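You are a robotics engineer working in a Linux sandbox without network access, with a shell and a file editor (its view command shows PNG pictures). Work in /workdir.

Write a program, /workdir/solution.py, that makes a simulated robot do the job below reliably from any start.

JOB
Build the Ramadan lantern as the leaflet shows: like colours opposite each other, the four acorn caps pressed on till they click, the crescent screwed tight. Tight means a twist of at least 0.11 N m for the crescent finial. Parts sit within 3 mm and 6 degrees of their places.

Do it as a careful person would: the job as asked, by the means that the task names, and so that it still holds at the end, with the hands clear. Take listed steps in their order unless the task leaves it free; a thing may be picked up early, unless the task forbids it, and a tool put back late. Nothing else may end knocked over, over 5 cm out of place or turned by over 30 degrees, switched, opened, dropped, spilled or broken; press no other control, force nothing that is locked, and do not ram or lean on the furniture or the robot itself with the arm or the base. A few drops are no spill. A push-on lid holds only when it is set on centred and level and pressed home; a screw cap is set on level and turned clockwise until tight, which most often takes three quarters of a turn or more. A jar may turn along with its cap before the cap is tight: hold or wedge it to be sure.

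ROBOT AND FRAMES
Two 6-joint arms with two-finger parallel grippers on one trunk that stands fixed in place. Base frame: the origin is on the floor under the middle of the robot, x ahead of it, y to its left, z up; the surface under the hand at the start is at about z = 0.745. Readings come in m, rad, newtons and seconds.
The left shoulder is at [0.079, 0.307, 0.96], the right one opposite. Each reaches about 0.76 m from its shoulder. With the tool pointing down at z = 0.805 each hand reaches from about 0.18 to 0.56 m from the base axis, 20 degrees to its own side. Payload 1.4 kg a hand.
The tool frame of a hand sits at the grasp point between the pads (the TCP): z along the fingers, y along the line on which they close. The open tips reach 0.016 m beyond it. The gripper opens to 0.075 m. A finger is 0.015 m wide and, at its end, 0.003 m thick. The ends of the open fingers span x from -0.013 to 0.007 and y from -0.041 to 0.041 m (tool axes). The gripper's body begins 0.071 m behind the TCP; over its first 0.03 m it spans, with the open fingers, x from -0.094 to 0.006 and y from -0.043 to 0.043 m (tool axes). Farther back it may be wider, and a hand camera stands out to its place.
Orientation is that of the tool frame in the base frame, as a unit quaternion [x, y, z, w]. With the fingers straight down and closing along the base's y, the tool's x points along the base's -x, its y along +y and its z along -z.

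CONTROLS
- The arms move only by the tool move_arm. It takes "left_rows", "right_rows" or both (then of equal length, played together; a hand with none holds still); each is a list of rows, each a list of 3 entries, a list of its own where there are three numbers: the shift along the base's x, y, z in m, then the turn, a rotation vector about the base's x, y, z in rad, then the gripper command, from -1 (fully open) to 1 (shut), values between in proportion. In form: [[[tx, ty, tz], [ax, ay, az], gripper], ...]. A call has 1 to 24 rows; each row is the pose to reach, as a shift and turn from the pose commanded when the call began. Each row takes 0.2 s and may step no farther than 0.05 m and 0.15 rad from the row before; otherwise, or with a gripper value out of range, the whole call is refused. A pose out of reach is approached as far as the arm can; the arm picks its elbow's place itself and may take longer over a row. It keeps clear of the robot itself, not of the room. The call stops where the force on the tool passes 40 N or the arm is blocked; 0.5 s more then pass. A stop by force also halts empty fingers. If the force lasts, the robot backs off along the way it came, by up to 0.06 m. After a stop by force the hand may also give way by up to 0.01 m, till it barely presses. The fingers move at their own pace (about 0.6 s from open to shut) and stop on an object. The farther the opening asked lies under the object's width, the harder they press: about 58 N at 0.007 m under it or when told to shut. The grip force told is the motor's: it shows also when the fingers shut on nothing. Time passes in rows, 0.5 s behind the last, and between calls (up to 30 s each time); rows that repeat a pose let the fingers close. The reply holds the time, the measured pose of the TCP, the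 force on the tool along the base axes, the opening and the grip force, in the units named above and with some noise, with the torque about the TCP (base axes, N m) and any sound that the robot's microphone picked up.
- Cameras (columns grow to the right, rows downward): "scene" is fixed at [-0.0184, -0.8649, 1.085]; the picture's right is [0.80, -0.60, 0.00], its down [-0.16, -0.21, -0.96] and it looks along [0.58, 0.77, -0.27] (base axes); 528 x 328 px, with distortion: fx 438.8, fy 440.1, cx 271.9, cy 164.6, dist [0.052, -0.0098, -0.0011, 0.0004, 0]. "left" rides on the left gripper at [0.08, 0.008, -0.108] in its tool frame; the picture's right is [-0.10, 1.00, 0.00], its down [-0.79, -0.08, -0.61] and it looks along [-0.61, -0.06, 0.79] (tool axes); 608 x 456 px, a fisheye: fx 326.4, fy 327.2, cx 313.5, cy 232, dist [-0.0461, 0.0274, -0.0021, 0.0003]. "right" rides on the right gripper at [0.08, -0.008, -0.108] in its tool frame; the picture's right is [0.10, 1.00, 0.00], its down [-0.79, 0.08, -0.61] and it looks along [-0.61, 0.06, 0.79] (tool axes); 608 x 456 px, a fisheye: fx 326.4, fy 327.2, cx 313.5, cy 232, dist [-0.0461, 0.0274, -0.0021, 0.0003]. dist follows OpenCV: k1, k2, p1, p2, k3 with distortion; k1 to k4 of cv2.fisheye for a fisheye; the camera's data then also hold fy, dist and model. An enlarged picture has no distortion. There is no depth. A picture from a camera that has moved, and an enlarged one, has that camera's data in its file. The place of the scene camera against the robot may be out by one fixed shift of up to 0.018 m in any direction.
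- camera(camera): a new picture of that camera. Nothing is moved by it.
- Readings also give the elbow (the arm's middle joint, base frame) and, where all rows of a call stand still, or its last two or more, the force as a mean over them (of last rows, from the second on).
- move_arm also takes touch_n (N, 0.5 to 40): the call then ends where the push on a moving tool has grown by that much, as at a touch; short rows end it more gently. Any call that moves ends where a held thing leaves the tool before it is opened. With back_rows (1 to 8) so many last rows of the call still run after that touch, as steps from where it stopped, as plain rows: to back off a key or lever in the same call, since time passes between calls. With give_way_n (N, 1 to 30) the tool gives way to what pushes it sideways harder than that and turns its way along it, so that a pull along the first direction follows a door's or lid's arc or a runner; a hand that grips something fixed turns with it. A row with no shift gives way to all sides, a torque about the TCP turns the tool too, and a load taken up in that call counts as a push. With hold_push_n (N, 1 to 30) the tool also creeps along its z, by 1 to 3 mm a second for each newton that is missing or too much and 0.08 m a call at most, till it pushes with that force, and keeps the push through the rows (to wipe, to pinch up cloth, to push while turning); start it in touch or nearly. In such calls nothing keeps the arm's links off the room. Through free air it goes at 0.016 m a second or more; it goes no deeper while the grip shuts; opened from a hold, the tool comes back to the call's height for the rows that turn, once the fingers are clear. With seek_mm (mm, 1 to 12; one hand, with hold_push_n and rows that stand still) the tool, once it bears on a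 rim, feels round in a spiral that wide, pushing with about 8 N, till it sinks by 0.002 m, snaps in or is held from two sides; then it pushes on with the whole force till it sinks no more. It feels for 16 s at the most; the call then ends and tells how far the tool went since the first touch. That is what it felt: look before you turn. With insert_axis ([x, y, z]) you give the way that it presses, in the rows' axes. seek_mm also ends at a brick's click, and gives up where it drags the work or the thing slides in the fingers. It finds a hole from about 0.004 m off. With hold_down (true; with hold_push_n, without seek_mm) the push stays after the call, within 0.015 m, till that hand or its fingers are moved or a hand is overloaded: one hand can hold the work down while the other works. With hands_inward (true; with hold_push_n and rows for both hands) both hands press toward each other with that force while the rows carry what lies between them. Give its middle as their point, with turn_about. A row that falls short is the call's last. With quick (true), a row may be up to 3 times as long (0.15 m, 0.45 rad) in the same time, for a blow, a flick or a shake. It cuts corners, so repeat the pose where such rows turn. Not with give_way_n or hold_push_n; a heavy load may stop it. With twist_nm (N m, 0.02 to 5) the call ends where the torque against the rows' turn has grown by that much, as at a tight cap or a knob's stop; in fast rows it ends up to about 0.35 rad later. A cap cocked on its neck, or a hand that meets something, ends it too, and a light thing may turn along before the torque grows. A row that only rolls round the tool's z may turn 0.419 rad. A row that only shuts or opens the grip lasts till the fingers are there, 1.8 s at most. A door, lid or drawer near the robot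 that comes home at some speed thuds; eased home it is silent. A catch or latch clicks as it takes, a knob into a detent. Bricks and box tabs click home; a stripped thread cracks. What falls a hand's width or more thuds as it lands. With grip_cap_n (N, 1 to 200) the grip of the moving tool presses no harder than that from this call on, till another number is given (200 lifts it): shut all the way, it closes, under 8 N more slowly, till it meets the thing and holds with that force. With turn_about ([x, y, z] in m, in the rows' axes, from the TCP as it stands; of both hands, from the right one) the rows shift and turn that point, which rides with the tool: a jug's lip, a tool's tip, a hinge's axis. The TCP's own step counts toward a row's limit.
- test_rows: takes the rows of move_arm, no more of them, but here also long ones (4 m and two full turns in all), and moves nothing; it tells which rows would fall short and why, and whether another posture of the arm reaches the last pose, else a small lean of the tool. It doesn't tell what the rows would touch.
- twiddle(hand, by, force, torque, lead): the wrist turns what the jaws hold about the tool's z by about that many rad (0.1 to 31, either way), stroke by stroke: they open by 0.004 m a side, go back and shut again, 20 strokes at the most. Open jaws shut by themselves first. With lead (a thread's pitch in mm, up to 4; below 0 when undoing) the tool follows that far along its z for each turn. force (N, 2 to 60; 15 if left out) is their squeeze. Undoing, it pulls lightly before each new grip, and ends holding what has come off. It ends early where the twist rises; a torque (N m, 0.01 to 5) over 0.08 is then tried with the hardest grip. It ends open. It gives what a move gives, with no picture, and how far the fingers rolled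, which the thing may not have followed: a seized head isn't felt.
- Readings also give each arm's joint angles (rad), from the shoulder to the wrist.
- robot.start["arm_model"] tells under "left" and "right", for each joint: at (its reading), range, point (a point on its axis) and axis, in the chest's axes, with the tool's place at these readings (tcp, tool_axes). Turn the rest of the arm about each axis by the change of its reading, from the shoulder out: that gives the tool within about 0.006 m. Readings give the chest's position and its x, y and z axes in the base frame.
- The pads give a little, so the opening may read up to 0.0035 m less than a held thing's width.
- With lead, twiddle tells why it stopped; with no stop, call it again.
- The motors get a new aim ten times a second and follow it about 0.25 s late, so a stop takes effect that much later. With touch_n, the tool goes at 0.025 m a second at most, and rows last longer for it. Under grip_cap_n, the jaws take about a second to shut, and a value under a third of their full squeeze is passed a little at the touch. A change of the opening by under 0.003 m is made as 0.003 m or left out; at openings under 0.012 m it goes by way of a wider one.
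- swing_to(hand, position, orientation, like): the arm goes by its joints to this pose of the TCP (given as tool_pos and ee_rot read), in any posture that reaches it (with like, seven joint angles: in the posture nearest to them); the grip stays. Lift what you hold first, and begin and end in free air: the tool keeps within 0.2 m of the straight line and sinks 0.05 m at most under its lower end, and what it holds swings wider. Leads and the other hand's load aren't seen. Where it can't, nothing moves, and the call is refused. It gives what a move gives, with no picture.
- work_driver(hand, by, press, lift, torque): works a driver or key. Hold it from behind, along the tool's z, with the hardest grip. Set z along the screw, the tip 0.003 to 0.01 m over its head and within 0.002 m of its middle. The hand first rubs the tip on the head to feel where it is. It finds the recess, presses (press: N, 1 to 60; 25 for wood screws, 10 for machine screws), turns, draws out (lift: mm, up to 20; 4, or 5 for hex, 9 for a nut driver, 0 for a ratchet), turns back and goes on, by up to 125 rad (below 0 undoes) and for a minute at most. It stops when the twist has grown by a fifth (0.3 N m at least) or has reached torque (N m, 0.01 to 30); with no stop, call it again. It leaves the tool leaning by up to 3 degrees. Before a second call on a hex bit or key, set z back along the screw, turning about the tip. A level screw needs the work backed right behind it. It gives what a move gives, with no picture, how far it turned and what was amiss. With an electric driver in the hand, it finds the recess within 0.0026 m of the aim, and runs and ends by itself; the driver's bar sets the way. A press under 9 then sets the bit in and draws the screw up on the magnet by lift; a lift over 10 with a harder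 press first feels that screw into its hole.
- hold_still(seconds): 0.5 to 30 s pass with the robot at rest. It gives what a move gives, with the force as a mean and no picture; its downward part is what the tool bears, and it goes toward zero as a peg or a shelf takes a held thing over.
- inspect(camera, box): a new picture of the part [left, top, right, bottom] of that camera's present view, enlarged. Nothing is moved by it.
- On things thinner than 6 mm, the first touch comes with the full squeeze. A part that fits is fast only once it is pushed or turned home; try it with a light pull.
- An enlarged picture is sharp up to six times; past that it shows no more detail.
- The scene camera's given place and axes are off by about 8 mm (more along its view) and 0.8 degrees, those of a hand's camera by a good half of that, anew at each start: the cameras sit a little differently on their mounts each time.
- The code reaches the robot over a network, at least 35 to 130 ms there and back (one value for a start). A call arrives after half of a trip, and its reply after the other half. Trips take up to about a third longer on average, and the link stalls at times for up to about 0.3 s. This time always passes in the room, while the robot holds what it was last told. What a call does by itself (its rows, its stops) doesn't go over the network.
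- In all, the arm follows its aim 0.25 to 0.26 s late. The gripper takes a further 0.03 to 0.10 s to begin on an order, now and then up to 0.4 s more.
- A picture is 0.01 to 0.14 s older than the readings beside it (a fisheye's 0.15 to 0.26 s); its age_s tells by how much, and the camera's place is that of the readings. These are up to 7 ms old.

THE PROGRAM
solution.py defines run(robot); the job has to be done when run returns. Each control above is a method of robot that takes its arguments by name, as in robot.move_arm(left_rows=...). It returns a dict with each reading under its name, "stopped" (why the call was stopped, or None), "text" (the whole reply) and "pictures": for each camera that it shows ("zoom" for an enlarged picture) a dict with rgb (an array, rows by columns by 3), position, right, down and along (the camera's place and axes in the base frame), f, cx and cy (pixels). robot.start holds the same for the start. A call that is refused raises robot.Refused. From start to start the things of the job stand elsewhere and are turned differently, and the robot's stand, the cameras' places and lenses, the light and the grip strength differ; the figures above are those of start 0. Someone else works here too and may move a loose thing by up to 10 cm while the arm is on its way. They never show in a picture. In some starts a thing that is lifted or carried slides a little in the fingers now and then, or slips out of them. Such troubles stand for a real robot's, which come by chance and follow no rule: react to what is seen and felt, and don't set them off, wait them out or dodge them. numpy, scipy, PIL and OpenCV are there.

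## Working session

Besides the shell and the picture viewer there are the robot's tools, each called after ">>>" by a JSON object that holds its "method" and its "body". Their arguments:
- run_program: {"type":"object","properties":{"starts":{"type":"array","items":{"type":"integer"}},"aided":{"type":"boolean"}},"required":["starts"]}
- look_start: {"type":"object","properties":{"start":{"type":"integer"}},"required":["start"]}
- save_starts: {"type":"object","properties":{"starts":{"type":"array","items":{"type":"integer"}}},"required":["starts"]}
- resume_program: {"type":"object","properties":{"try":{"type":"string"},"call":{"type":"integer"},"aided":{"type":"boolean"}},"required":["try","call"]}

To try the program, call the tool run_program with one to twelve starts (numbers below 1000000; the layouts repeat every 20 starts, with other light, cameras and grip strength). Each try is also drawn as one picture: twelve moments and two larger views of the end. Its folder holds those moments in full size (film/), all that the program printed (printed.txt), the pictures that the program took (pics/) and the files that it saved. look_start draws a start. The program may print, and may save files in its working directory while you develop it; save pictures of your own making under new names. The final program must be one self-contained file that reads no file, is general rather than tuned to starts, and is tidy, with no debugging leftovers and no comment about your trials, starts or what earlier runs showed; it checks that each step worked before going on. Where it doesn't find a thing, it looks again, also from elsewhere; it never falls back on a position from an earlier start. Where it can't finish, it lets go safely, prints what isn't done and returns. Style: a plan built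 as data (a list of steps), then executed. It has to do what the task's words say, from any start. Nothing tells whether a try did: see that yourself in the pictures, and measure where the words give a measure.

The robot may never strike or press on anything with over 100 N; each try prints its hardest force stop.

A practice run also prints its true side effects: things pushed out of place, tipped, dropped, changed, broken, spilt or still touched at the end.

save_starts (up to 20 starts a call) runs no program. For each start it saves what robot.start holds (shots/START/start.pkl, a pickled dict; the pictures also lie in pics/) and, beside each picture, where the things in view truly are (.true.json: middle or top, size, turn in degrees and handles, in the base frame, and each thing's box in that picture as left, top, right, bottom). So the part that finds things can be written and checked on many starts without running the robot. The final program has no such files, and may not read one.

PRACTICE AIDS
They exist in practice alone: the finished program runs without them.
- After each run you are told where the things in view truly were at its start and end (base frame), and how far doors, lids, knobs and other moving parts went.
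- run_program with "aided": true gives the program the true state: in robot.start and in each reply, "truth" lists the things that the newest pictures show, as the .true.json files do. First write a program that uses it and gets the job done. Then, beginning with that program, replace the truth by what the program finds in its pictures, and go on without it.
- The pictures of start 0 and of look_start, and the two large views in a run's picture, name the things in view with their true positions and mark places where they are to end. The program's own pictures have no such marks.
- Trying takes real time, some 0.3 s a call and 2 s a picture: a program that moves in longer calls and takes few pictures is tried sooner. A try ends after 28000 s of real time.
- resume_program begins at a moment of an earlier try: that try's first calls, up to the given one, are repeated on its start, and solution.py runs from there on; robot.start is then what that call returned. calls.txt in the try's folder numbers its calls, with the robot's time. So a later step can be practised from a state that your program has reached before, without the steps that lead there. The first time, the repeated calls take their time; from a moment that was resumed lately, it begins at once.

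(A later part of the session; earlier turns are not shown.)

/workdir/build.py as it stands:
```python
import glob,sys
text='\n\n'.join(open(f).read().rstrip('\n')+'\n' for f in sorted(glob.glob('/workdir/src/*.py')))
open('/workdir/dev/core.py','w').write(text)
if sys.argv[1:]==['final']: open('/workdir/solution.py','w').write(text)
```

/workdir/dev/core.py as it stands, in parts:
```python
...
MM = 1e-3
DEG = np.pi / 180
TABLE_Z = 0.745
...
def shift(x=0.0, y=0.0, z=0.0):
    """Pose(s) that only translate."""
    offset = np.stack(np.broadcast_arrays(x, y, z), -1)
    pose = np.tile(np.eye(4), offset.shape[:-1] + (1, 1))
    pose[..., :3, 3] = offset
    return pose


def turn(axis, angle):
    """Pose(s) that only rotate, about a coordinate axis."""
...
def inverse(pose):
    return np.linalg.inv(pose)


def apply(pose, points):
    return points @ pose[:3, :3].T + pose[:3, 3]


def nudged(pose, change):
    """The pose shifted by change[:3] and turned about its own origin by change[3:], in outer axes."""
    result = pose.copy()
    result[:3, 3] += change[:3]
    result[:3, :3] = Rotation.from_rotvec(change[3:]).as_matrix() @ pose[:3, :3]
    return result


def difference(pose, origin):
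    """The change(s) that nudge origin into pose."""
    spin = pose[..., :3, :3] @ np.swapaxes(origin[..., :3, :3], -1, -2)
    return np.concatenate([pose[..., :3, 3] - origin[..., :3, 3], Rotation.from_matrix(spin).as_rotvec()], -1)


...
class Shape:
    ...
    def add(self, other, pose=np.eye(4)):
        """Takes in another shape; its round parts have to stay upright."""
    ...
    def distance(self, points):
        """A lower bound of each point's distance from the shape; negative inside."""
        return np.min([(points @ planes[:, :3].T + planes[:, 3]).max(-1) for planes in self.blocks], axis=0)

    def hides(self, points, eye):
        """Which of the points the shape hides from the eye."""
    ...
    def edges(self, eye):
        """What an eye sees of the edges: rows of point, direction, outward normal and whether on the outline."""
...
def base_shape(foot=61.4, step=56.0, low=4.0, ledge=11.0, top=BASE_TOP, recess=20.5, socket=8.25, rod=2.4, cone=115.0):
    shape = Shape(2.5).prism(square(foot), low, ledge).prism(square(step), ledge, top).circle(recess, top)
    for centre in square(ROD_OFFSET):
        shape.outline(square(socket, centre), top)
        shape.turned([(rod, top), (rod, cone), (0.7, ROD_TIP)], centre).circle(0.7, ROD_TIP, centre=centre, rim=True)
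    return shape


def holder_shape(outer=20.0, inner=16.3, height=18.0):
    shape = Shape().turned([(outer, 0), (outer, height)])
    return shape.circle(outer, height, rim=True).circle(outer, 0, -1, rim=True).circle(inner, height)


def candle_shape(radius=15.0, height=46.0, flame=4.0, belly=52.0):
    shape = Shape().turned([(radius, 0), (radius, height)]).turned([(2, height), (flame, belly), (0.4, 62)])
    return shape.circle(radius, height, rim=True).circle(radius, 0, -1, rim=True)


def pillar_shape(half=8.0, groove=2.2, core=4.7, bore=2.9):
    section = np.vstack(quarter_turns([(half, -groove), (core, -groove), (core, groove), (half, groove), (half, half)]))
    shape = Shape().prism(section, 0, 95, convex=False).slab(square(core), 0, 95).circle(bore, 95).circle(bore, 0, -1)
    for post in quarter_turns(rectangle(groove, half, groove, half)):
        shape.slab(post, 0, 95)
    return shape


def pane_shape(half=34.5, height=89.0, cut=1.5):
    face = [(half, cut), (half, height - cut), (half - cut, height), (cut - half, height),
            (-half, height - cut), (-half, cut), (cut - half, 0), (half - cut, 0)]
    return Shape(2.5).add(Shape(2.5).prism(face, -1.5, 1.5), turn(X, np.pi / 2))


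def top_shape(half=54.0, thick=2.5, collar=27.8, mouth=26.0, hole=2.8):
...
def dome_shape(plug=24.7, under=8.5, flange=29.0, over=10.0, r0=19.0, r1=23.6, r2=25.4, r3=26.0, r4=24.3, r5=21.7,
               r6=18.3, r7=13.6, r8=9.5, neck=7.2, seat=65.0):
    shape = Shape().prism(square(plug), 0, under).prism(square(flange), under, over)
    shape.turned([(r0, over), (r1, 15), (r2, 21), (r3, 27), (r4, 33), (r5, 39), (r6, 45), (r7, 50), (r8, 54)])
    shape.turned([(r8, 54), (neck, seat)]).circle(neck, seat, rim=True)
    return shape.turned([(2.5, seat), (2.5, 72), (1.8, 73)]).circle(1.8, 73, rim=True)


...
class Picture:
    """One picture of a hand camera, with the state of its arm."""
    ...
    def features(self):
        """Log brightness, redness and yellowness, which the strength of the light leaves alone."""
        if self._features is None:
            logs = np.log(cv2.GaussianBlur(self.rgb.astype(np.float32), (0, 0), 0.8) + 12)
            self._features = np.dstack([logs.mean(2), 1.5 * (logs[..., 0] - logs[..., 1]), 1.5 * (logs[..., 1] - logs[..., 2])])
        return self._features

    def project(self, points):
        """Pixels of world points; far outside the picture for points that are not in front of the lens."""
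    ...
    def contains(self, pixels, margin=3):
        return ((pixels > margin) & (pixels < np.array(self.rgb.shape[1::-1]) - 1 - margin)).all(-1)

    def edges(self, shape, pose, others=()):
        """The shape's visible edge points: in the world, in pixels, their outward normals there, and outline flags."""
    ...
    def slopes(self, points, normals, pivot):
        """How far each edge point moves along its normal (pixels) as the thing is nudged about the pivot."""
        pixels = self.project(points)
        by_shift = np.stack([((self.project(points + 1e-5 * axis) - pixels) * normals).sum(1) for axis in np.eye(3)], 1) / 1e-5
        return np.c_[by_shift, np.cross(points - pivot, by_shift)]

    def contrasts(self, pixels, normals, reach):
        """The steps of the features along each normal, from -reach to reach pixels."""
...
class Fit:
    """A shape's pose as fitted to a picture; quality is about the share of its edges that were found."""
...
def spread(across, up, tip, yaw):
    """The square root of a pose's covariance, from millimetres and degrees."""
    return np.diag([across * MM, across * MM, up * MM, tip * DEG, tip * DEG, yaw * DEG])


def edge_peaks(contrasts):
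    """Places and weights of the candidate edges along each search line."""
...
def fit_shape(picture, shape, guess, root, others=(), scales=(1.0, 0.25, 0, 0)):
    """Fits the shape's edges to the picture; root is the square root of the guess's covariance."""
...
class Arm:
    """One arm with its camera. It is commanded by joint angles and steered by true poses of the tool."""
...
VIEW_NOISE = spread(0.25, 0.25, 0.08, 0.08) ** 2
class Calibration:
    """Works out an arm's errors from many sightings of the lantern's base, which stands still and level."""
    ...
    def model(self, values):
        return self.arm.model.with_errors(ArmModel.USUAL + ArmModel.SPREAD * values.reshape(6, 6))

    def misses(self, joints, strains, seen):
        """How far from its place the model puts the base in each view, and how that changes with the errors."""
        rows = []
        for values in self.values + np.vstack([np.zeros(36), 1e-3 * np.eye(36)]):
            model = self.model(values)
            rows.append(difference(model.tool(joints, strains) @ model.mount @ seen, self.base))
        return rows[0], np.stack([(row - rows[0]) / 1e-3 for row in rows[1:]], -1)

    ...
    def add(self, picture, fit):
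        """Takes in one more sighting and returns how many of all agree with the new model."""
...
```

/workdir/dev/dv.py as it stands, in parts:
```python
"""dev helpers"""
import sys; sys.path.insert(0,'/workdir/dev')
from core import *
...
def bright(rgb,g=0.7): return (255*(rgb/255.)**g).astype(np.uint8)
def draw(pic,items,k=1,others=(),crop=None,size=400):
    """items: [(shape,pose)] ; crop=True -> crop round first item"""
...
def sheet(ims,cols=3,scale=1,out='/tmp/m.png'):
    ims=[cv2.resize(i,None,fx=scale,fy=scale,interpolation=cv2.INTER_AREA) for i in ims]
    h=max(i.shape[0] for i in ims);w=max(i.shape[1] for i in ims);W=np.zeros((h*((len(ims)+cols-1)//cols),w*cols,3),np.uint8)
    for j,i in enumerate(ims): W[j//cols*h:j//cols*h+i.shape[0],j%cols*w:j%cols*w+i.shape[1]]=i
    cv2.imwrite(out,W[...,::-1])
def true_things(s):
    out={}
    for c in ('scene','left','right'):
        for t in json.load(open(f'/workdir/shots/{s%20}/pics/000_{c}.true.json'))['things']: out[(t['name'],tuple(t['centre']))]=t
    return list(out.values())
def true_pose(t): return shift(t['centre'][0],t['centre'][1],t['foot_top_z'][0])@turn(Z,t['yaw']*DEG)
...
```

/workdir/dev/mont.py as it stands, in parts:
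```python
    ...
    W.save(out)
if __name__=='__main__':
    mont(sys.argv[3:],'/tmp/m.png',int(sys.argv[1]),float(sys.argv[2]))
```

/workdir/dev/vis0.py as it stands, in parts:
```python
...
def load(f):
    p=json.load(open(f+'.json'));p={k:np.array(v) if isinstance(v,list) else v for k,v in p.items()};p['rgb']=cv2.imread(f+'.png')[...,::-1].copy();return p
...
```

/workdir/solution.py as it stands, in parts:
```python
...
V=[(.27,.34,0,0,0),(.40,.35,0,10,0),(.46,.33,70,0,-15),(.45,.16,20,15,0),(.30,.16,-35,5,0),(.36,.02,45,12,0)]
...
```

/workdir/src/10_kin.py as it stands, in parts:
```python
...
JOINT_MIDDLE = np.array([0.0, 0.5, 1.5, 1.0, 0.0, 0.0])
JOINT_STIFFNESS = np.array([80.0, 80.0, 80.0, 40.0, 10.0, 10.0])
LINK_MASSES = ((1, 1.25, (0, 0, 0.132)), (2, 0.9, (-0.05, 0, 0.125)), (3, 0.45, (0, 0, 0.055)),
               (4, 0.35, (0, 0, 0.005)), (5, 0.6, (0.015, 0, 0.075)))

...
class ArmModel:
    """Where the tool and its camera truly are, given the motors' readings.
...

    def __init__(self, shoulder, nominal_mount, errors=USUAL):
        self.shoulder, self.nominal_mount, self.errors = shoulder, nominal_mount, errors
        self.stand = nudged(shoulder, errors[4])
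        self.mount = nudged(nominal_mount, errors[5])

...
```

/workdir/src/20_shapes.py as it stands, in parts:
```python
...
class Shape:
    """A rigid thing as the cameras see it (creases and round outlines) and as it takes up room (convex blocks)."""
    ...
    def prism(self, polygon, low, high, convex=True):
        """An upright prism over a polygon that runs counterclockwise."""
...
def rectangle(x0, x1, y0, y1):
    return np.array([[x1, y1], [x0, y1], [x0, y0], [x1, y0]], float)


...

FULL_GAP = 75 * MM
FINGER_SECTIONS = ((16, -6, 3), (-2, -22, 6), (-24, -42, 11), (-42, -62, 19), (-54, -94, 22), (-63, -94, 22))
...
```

```bash
cd /workdir; for s in 0 2 7 8 13 17; do stat -c '%y' runs/014_start$s/log.pkl | cut -c12-19; done; cat > /tmp/a5.py <<'EOF'
import sys; sys.path.insert(0,'/workdir/dev')
from dv import *
class R: pass
sets=[]
for f in sorted(glob.glob('runs/01[34]_start*/log.pkl')):
    L=pickle.load(open(f,'rb'));r=R();r.start=L['start']
    for h in ('right','left'):
        a=Arm(r,h);S=[e for e in L['cal'] if e[0]==h and e[6].quality>.45]
        sets.append((f,a.model,L['base'],np.array([e[2] for e in S]),np.array([e[3] for e in S]),np.array([e[5] for e in S]),np.array([e[6].covariance for e in S]),np.array([e[6].quality for e in S])))
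pickle.dump(sets,open('/tmp/calsets.pkl','wb'))
print([len(s[3]) for s in sets],np.array([s[7].min() for s in sets]))
print(np.sqrt(np.mean([np.diagonal(s[6],axis1=1,axis2=2).mean(0) for s in sets],0))*1e3)
print('strain rms',np.sqrt((np.vstack([s[4] for s in sets])**2).mean(0))*1e3,np.vstack([s[4] for s in sets]).mean(0)*1e3)
EOF
python3 /tmp/a5.py
cat > /tmp/a6.py <<'EOF'
import sys; sys.path.insert(0,'/workdir/dev')
from dv import *
sets=pickle.load(open('/tmp/calsets.pkl','rb'))
class A: pass
def solve(s,noise):
    a=A();a.model=s[1];c=Calibration(a,s[2]);W=np.swapaxes(np.linalg.cholesky(np.linalg.inv(4*s[6]+noise)),1,2)
    for it in range(3):
        m,J=c.misses(s[3],s[4],s[5]);mw=(W@m[...,None]).ravel();Jw=(W@J).reshape(-1,36);C=np.linalg.inv(Jw.T@Jw+np.eye(36));d=-C@(Jw.T@mw+c.values);c.values=c.values+d
    m=m+J@d;mw=mw+Jw@d
    # leave-one-out
    loo=[np.linalg.solve(W[i],np.linalg.solve(np.eye(6)-Jw[6*i:6*i+6]@C@Jw[6*i:6*i+6].T,mw[6*i:6*i+6])) for i in range(len(m))]
    nll=(mw@mw+c.values@c.values-np.linalg.slogdet(C)[1]-2*np.linalg.slogdet(W)[1].sum())/2
    return c.values,C,np.array(loo),nll
def em(n=6,noise=VIEW_NOISE,show=False):
    for it in range(n):
        R=[solve(s,noise) for s in sets];V=np.array([r[0] for r in R]);Cd=np.array([np.diag(r[1]) for r in R])
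        mu=V.mean(0).reshape(6,6);sd=np.sqrt(V.var(0)+Cd.mean(0)).reshape(6,6);mu[[0,4,5]]=0
        sd[0]=1;sd[4,[0,1,5]]=1
        ArmModel.USUAL=ArmModel.USUAL+ArmModel.SPREAD*mu;ArmModel.SPREAD=ArmModel.SPREAD*sd
    loo=np.vstack([r[2] for r in R]);print('nll',round(sum(r[3] for r in R),1),'loo',np.sqrt((loo**2).mean(0))*[1e3,1e3,1e3,57.3,57.3,57.3])
    if show: print(ArmModel.USUAL*1e3);print(ArmModel.SPREAD*1e3)
    return R
if __name__=='__main__':
    em(1);em(8,show=True)
    for t in (0.1,0.4,0.2):
        ArmModel.PLAY_TORQUE=t;print(t);em(3)
EOF
time python3 /tmp/a6.py
```

```text
21:25:40
21:25:58
21:25:36
21:25:51
21:25:34
21:25:40
[18, 18, 13, 13, 13, 13, 13, 13, 13, 13, 13, 13, 13, 13] [0.671 0.676 0.679 0.692 0.724 0.669 0.633 0.655 0.652 0.683 0.617 0.706 0.721 0.629]
[0.079 0.081 0.164 0.962 0.963 0.719]
strain rms [ 5.235 13.345 10.849  8.344  8.887  7.953] [ 0.243 -0.002 -1.31  -0.648 -0.249  0.141]
nll -6571.1 loo [0.643 0.533 0.557 0.129 0.128 0.123]
nll -6637.9 loo [0.586 0.477 0.54  0.124 0.14  0.115]
[[ 0.     0.     0.     0.     0.     0.   ]
 [ 0.678 -5.407 -5.722 -6.317  1.852 -0.2  ]
 [ 3.647  2.709  3.031  0.258  4.085  3.293]
 [-1.252  1.13   0.963  2.094 -2.656  0.914]
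 [ 0.     0.     0.     0.     0.     0.   ]
 [ 0.     0.     0.     0.     0.     0.   ]]
[[35.    35.    35.    35.    35.    35.   ]
 [ 0.971  2.589  3.278  2.461  1.938  0.337]
 [ 0.268  1.973  1.973  0.574  0.587  0.714]
 [ 0.552  0.841  0.832  0.907  1.846  1.762]
 [25.    25.     2.185  8.191  4.484 40.   ]
 [ 3.401  3.251  4.127  5.403  4.142  5.734]]
0.1
nll -6635.1 loo [0.59  0.494 0.547 0.126 0.141 0.116]
0.4
nll -6547.6 loo [0.617 0.537 0.544 0.13  0.146 0.121]
0.2
nll -6638.6 loo [0.581 0.471 0.538 0.122 0.142 0.115]
real	0m16.079s
user	0m16.118s
sys	0m0.043s
```

```bash
cd /workdir
cat > /tmp/a7.py <<'EOF'
import sys; sys.path.insert(0,'/tmp')
from a6 import *
from scipy.optimize import minimize
em(3)
def setp(p):
    core.LINK_MASSES=((1,1.25,(0,0,.132)),(2,.9,(-.05,0,.125)),(3,.45,(0,0,.055)),(4,.35,(0,0,.005)),(5,p[0],(p[1],0,p[2])))
    core.JOINT_STIFFNESS=np.array([p[3],80,80,p[4],p[5],p[6]]);ArmModel.PLAY_TORQUE=p[7]
p=np.array([.6,.015,.075,80,40,10,10,.17]);st=np.array([.2,.008,.02,25,15,4,4,.05])
def cost(p):
    setp(p);return sum(solve(s,VIEW_NOISE)[3] for s in sets)
for rd in range(4):
    ArmModel.SPREAD[2:4]=np.maximum(ArmModel.SPREAD[2:4],0.002)
    best=cost(p)
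    for i in range(len(p)):
        for sg in (1,-1):
            moved=False
            while True:
                q=p.copy();q[i]+=sg*st[i]
                if i not in(1,2) and q[i]<=0: break
                c=cost(q)
                if c<best-0.2: p,best,moved=q,c,True
                else: break
            if moved: break
    setp(p);print(p,best,flush=True);em(3);st*=.7
em(6,show=True)
EOF
export OMP_NUM_THREADS=1 OPENBLAS_NUM_THREADS=1; nohup python3 /tmp/a7.py > /tmp/a7.out 2>&1 &
cat >> dev/dv.py <<'EOF'
class _R: pass
def load_survey(f,calibrated=True):
    L=pickle.load(open(f,'rb'));r=_R();r.start=L['start'];arms={h:Arm(r,h) for h in ('right','left')}
    if calibrated:
        for h,a in arms.items():
            c=Calibration(a,L['base'])
            for e in L['cal']:
                if e[0]==h:
                    p=Picture(e[1],a.model,e[2],e[3],e[4]);c.sightings.append((e[2],e[3],e[5],np.linalg.cholesky(np.linalg.inv(4*e[6].covariance+VIEW_NOISE)).T));last=p,Fit(p.camera@e[5],1,None,e[6].covariance)
            c.sightings.pop();c.add(*last)
    return L,arms,[Picture(e[1],arms[e[0]].model,e[2],e[3],e[4]) for e in L['survey']]
EOF
cat > /tmp/a8.py <<'EOF'
import sys; sys.path.insert(0,'/workdir/dev')
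from dv import *
ims=[]
for s in (0,2,7,8,13,17):
    L,arms,P=load_survey(f'runs/014_start{s}/log.pkl',False)
    ims+=[P[i].rgb for i in (1,3,7)]
sheet(ims,6,.5)
EOF
rm -f /tmp/m.png; python3 /tmp/a8.py
```

```text
(no output)
```

View /tmp/m.png

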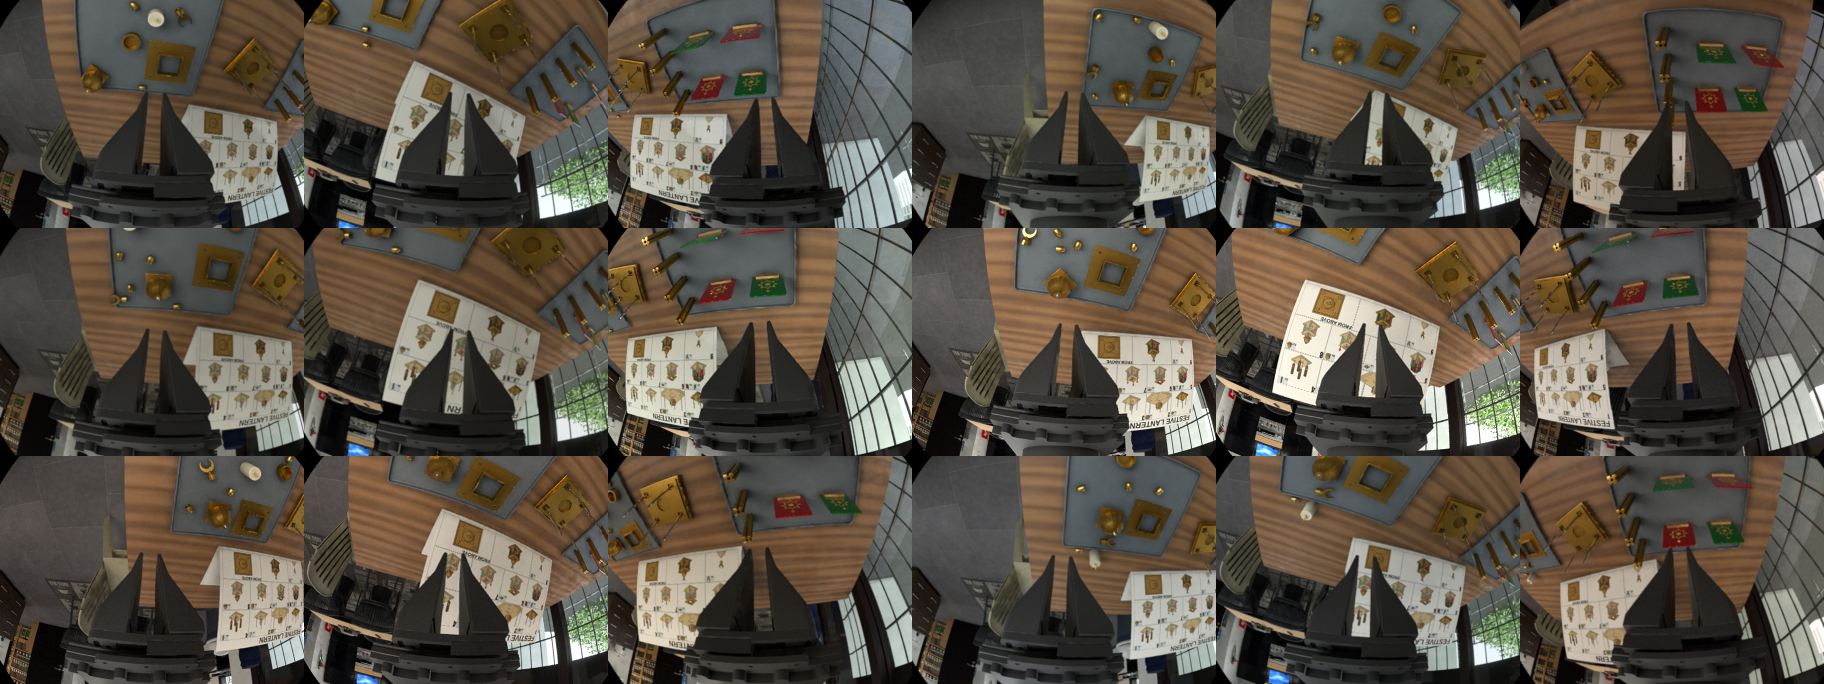

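```bash
cd /workdir; cat > /tmp/a9.py <<'EOF'
import sys; sys.path.insert(0,'/workdir/dev')
from dv import *
SH={'brass lantern base':base_shape(),'grooved pillar':pillar_shape(),'red glass pane':pane_shape(),'green glass pane':pane_shape(),'candle holder':holder_shape(),'battery candle':candle_shape(),'lantern top plate':top_shape(),'lantern dome':dome_shape()}
from collections import defaultdict
S=defaultdict(list);store={}
for s in (0,2,7,8,13,17):
    L,arms,P=load_survey(f'runs/014_start{s}/log.pkl');T=true_things(s);store[s]=(L['base'],arms['right'].model.errors,arms['left'].model.errors)
    for p in P:
        def grab(pts):
            uv=p.project(pts);Li=inverse(p.tool);k=p.contains(uv,10)&~p.gripper.hides(apply(Li,pts),apply(Li,p.camera[:3,3]))&(np.linalg.norm(pts-p.camera[:3,3],axis=1)<.5);uv=uv[k].round().astype(int);return p.features[uv[:,1],uv[:,0]]
        g=np.stack(np.meshgrid(np.arange(.3,.55,.005),np.arange(-.4,.4,.005)+L['base'][1,3],[.745]),-1).reshape(-1,3);F=grab(g)
        wood=F[(F[:,1]>.25)&(F[:,1]<.7)&(F[:,2]<.7)];tray=F[(np.abs(F[:,1])<.25)&(np.abs(F[:,2])<.25)]
        if len(wood)<50: continue
        ref=np.median(wood,0);S['ref'].append(ref[None]);S['wood'].append(wood-ref);S['tray'].append(tray-ref)
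        for t in T:
            if t['name'] in SH:
                sh=SH[t['name']];pts=np.random.uniform(sh.corners.min(0),sh.corners.max(0),(600,3));pts=pts[sh.distance(pts)<(-.003 if 'pane' not in t['name'] and 'top' not in t['name'] else 0)]
                S[t['name']].append(grab(apply(true_pose(t),pts))-ref)
for k,v in S.items():
    v=np.vstack(v);print(f'{k:20s}',*[np.percentile(v[:,i],[2,10,50,90,98]).round(2) for i in range(3)])
EOF
python3 /tmp/a9.py; cat /tmp/a7.out
```

```text
ref                  [4.27 4.32 4.42 4.56 4.64] [0.32 0.35 0.38 0.44 0.45] [0.35 0.39 0.48 0.51 0.52]
wood                 [-0.45 -0.21  0.    0.13  0.18] [-0.11 -0.04  0.    0.03  0.06] [-0.14 -0.07  0.    0.07  0.16]
tray                 [-0.43 -0.16  0.07  0.26  0.35] [-0.49 -0.48 -0.45 -0.37 -0.27] [-0.52 -0.5  -0.46 -0.35 -0.27]
brass lantern base   [-0.75 -0.56 -0.21  0.04  0.21] [-0.12 -0.06  0.01  0.08  0.18] [0.27 0.58 0.75 0.9  1.21]
grooved pillar       [-1.07 -0.86 -0.69 -0.39  0.05] [-0.2  -0.12 -0.02  0.17  0.26] [0.   0.31 0.66 0.93 1.12]
red glass pane       [-0.74 -0.62 -0.32  0.04  0.27] [-0.11  0.06  0.51  1.26  1.53] [-0.5  -0.46 -0.27  0.22  0.38]
green glass pane     [-0.81 -0.7  -0.34 -0.01  0.24] [-1.75 -1.48 -0.72 -0.19 -0.02] [-0.29 -0.11  0.25  0.6   0.73]
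candle holder        [-1.   -0.74 -0.33  0.24  0.56] [-0.19 -0.06  0.07  0.32  0.5 ] [0.24 0.56 0.85 1.33 1.73]
battery candle       [-0.05  0.18  0.67  0.95  1.02] [-0.37 -0.35 -0.33 -0.24 -0.17] [-0.3  -0.28 -0.24 -0.16  0.09]
lantern top plate    [-0.83 -0.57 -0.21  0.05  0.19] [-0.29 -0.13 -0.    0.1   0.25] [-0.22  0.17  0.71  0.9   1.36]
lantern dome         [-0.6  -0.46 -0.23  0.09  0.33] [-0.15 -0.04  0.    0.12  0.21] [0.02 0.59 0.75 0.89 1.1 ]
```

```bash
cd /workdir; cat /tmp/a7.out; cat >> dev/dv.py <<'EOF'
import inspect as _insp
from scipy.spatial import cKDTree
def dims_of(make): return {k:v.default for k,v in _insp.signature(make).parameters.items()}
def refine(make,groups,free,d=None,noise=spread(.3,.3,.1,.1),root=spread(2,2,2,2),iters=4,prior=1.0,search=(0.5,0,0),verbose=True):
    """groups: list of [pose,[pictures],(others)] one physical placement each. Shared dims; per-view pose noise."""
    d=d or dims_of(make);n=len(free)
    for it in range(iters):
        sh=make(**d);P=[make(**{**d,k:d[k]+0.003}) for k in free];A=np.eye(n)/prior**2;b=np.zeros(n);keep=[]
        for g in groups:
            Ag=np.zeros((n+6,n+6));bg=np.zeros(n+6);Ag[n:,n:]=np.linalg.inv(root@root.T);fits=[]
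            for p in g[1]:
                oth=g[2] if len(g)>2 else ()
                f=fit_shape(p,sh,g[0],root if it==0 else 2*noise,oth,(1,.25,0) if it==0 else search);fits.append(f)
                if f.quality<0.25: continue
                M=f.pose;pts,uv,nr,_=p.edges(sh,M,oth);pl,w=edge_peaks(p.contrasts(uv,nr,7));v=w*np.exp(-.5*(pl/1.8)**2);s=v.sum(1);r=(v*pl).sum(1)/(s+1e-9);w=s/(s+.15)/4
                J6=p.slopes(pts,nr,M[:3,3]);Mi=inverse(M);eye=apply(Mi,p.camera[:3,3]);loc=apply(Mi,pts);Jd=[]
                E1=sh.edges(eye);E1=E1[cKDTree(E1[:,:3]).query(loc)[1]];sc=[1,1,1,.01,.01,.01]
                for s2 in P:
                    E2=s2.edges(eye);dP=E2[cKDTree(E2[:,:6]*sc).query(E1[:,:6]*sc)[1],:3]-loc;dP[np.linalg.norm(dP,axis=1)>1e-4]=0
                    Jd.append((J6[:,:3]*(dP@M[:3,:3].T)).sum(1)/0.003)
                Jf=np.c_[np.array(Jd).T.reshape(len(r),n),J6];r=r+J6@difference(M,g[0]);Jn=J6@noise
                Ann=(Jn.T*w)@Jn+np.eye(6);Anf=(Jn.T*w)@Jf
                Ag+=(Jf.T*w)@Jf-Anf.T@np.linalg.solve(Ann,Anf);bg+=Jf.T@(w*r)-Anf.T@np.linalg.solve(Ann,Jn.T@(w*r))
            K=np.linalg.solve(Ag[n:,n:],Ag[n:,:n]);k0=np.linalg.solve(Ag[n:,n:],bg[n:]);A+=Ag[:n,:n]-Ag[:n,n:]@K;b+=bg[:n]-Ag[:n,n:]@k0;keep.append((K,k0,fits))
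        x=np.linalg.solve(A,b) if n else np.zeros(0);d={**d,**{k:round(float(d[k]+e),2) for k,e in zip(free,x)}}
        for g,(K,k0,_) in zip(groups,keep): g[0]=nudged(g[0],k0-K@x)
    if verbose: print({k:d[k] for k in free},'q',[np.round([f.quality for f in k[2]],2).tolist() for k in keep][:3])
    return d,[k[2] for k in keep]
def ortho(pics,z=TABLE_Z,box=(.15,.95,-.7,.7),cell=.002):
    gx,gy=np.meshgrid(np.arange(box[1],box[0],-cell),np.arange(box[3],box[2],-cell),indexing='ij');P=np.stack([gx,gy,0*gx+z],-1);out=[]
    for p in pics:
        uv=p.project(P).astype(np.float32);im=cv2.remap(p.rgb,uv,None,cv2.INTER_LINEAR).astype(np.float32)
        Li=inverse(p.tool);h=p.gripper.hides(apply(Li,P[::4,::4].reshape(-1,3)),apply(Li,p.camera[:3,3])).reshape(P[::4,::4].shape[:2])
        h=cv2.resize(cv2.dilate(h.astype(np.uint8),np.ones((3,3))),gx.shape[::-1])>0
        im[h|~p.contains(uv)|(np.linalg.norm(P-p.camera[:3,3],axis=2)>.6)]=np.nan;out.append(im)
    import warnings
    with warnings.catch_warnings():
        warnings.simplefilter('ignore');return np.nan_to_num(np.nanmedian(out,0)).astype(np.uint8)
EOF
cat > /tmp/b1.py <<'EOF'
import sys; sys.path.insert(0,'/workdir/dev')
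from dv import *
ims=[];out={}
for s in (0,2,7,8,13,17):
    L,arms,P=load_survey(f'runs/014_start{s}/log.pkl');out[s]=(L['base'],P)
    if s in(0,13): ims.append(bright(ortho(P,cell=.0016)))
pickle.dump(out,open('/tmp/surveys.pkl','wb'))
sheet(ims,2)
EOF
rm -f /tmp/m.png; python3 /tmp/b1.py
```

```text
nll -6626.6 loo [0.601 0.493 0.541 0.123 0.134 0.116]
[  0.6     0.015   0.095 105.     10.      6.     10.      0.17 ] -6615.043044545582
nll -6642.8 loo [0.583 0.496 0.544 0.127 0.14  0.116]
[  0.46    0.015   0.109 122.5    10.      6.     10.      0.17 ] -6617.8064826362
nll -6649.8 loo [0.585 0.484 0.546 0.126 0.141 0.115]
[  0.46    0.015   0.099 122.5    10.      6.     11.96    0.17 ] -6621.1702203959085
nll -6652.1 loo [0.587 0.482 0.546 0.126 0.14  0.115]
[  0.46    0.012   0.099 122.5    10.      6.     11.96    0.17 ] -6623.231653165161
nll -6652.9 loo [0.587 0.479 0.55  0.126 0.141 0.115]
nll -6660.7 loo [0.579 0.468 0.547 0.125 0.141 0.114]
[[ 0.     0.     0.     0.     0.     0.   ]
 [-0.07  -5.683 -5.314 -3.632  3.797 -0.285]
 [ 2.952  2.405  3.315  1.025  4.863  2.76 ]
 [-0.112  1.054  0.655  3.97  -2.177  0.002]
 [ 0.     0.     0.     0.     0.     0.   ]
 [ 0.     0.     0.     0.     0.     0.   ]]
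[[35.    35.    35.    35.    35.    35.   ]
 [ 0.798  1.999  2.861  1.567  1.729  0.256]
 [ 0.33   1.972  1.973  1.009  0.59   0.577]
 [ 0.428  0.724  0.708  2.393  1.759  1.71 ]
 [25.    25.     1.628  7.9    4.354 40.   ]
 [ 3.408  3.264  4.172  5.366  4.159  5.422]]
```

View /tmp/m.png

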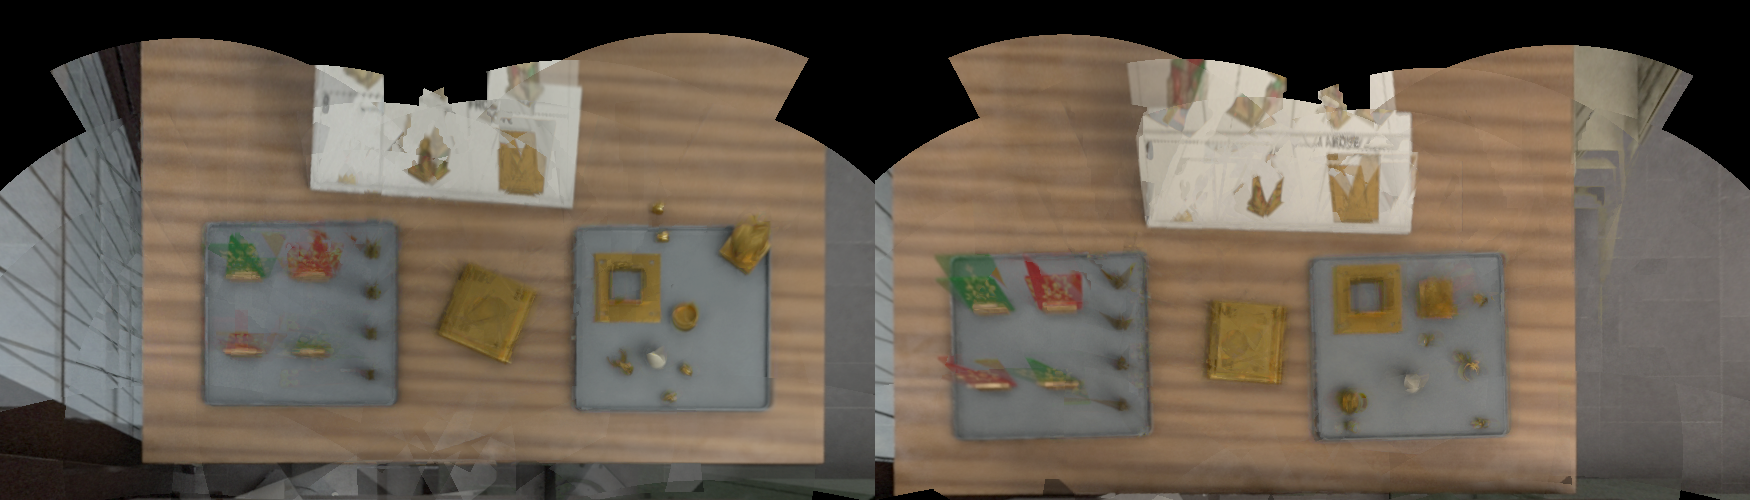

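```bash
cd /workdir; python3 - <<'EOF'
s=open('src/10_kin.py').read()
s=s.replace("[80.0, 80.0, 80.0, 40.0, 10.0, 10.0]","[120.0, 80.0, 80.0, 10.0, 6.0, 12.0]").replace("(5, 0.6, (0.015, 0, 0.075))","(5, 0.46, (0.012, 0, 0.099))")
a=s.index("    USUAL =");b=s.index("    def __init__(self, shoulder")
s=s[:a]+'''    USUAL = 1e-3 * np.array([[0, 0, 0, 0, 0, 0], [0, -5.7, -5.3, -3.6, 3.8, -0.3], [3.0, 2.4, 3.3, 1.0, 4.9, 2.8],
                             [0, 1.0, 0.7, 4.0, -2.2, 0], [0, 0, 0, 0, 0, 0], [0, 0, 0, 0, 0, 0]])
    SPREAD = 1e-3 * np.array([[35, 35, 35, 35, 35, 35], [1.5, 2.5, 3, 2, 2, 0.7], [0.5, 2, 2, 1, 0.8, 0.7],
                              [0.5, 0.8, 0.8, 2.4, 1.8, 1.7], [25, 25, 2.5, 8, 6, 40], [3.6, 3.6, 4.2, 5.5, 5.5, 5.5]])
    PLAY_TORQUE = 0.17

'''+s[b:]
open('src/10_kin.py','w').write(s)
s=open('src/20_shapes.py').read()
s=s.replace("FULL_GAP = 75 * MM",'''def leaflet_shape(half=210.0, height=297.0, lean=25.0):
    """The leaflet leans back from its lower edge, which runs along y."""
    return Shape(8).add(Shape(8).prism(rectangle(0, 3, -half, half), 0, height), turn(Y, lean * DEG))


FULL_GAP = 75 * MM''')
open('src/20_shapes.py','w').write(s)
EOF
python3 build.py; python3 /tmp/b1.py
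cat > /tmp/b2.py <<'EOF'
import sys; sys.path.insert(0,'/workdir/dev')
from dv import *
S=pickle.load(open('/tmp/surveys.pkl','rb'));P=S[0][1]
M=shift(.95-198*.0016,.7-442*.0016,TABLE_Z)@turn(Z,-4.1*DEG)
ims=[]
for lean in (20,28,36):
    ims+= [draw(P[i],[(leaflet_shape(lean=lean),M)]) for i in (3,5)]
sheet(ims,2,.7)
for lean in (20,28,36):
    print(lean,[round(fit_shape(P[i],leaflet_shape(lean=lean),M,spread(3,1,.3,1)).quality,2) for i in (1,3,5,7,9,11)])
EOF
rm -f /tmp/m.png; python3 /tmp/b2.py
```

```text
20 [np.float64(0.54), np.float64(0.76), np.float64(0.82), np.float64(0.63), np.float64(0.79), np.float64(0.77)]
28 [np.float64(0.71), np.float64(0.82), np.float64(0.8), np.float64(0.78), np.float64(0.94), np.float64(0.86)]
36 [np.float64(0.53), np.float64(0.72), np.float64(0.75), np.float64(0.58), np.float64(0.79), np.float64(0.77)]
```

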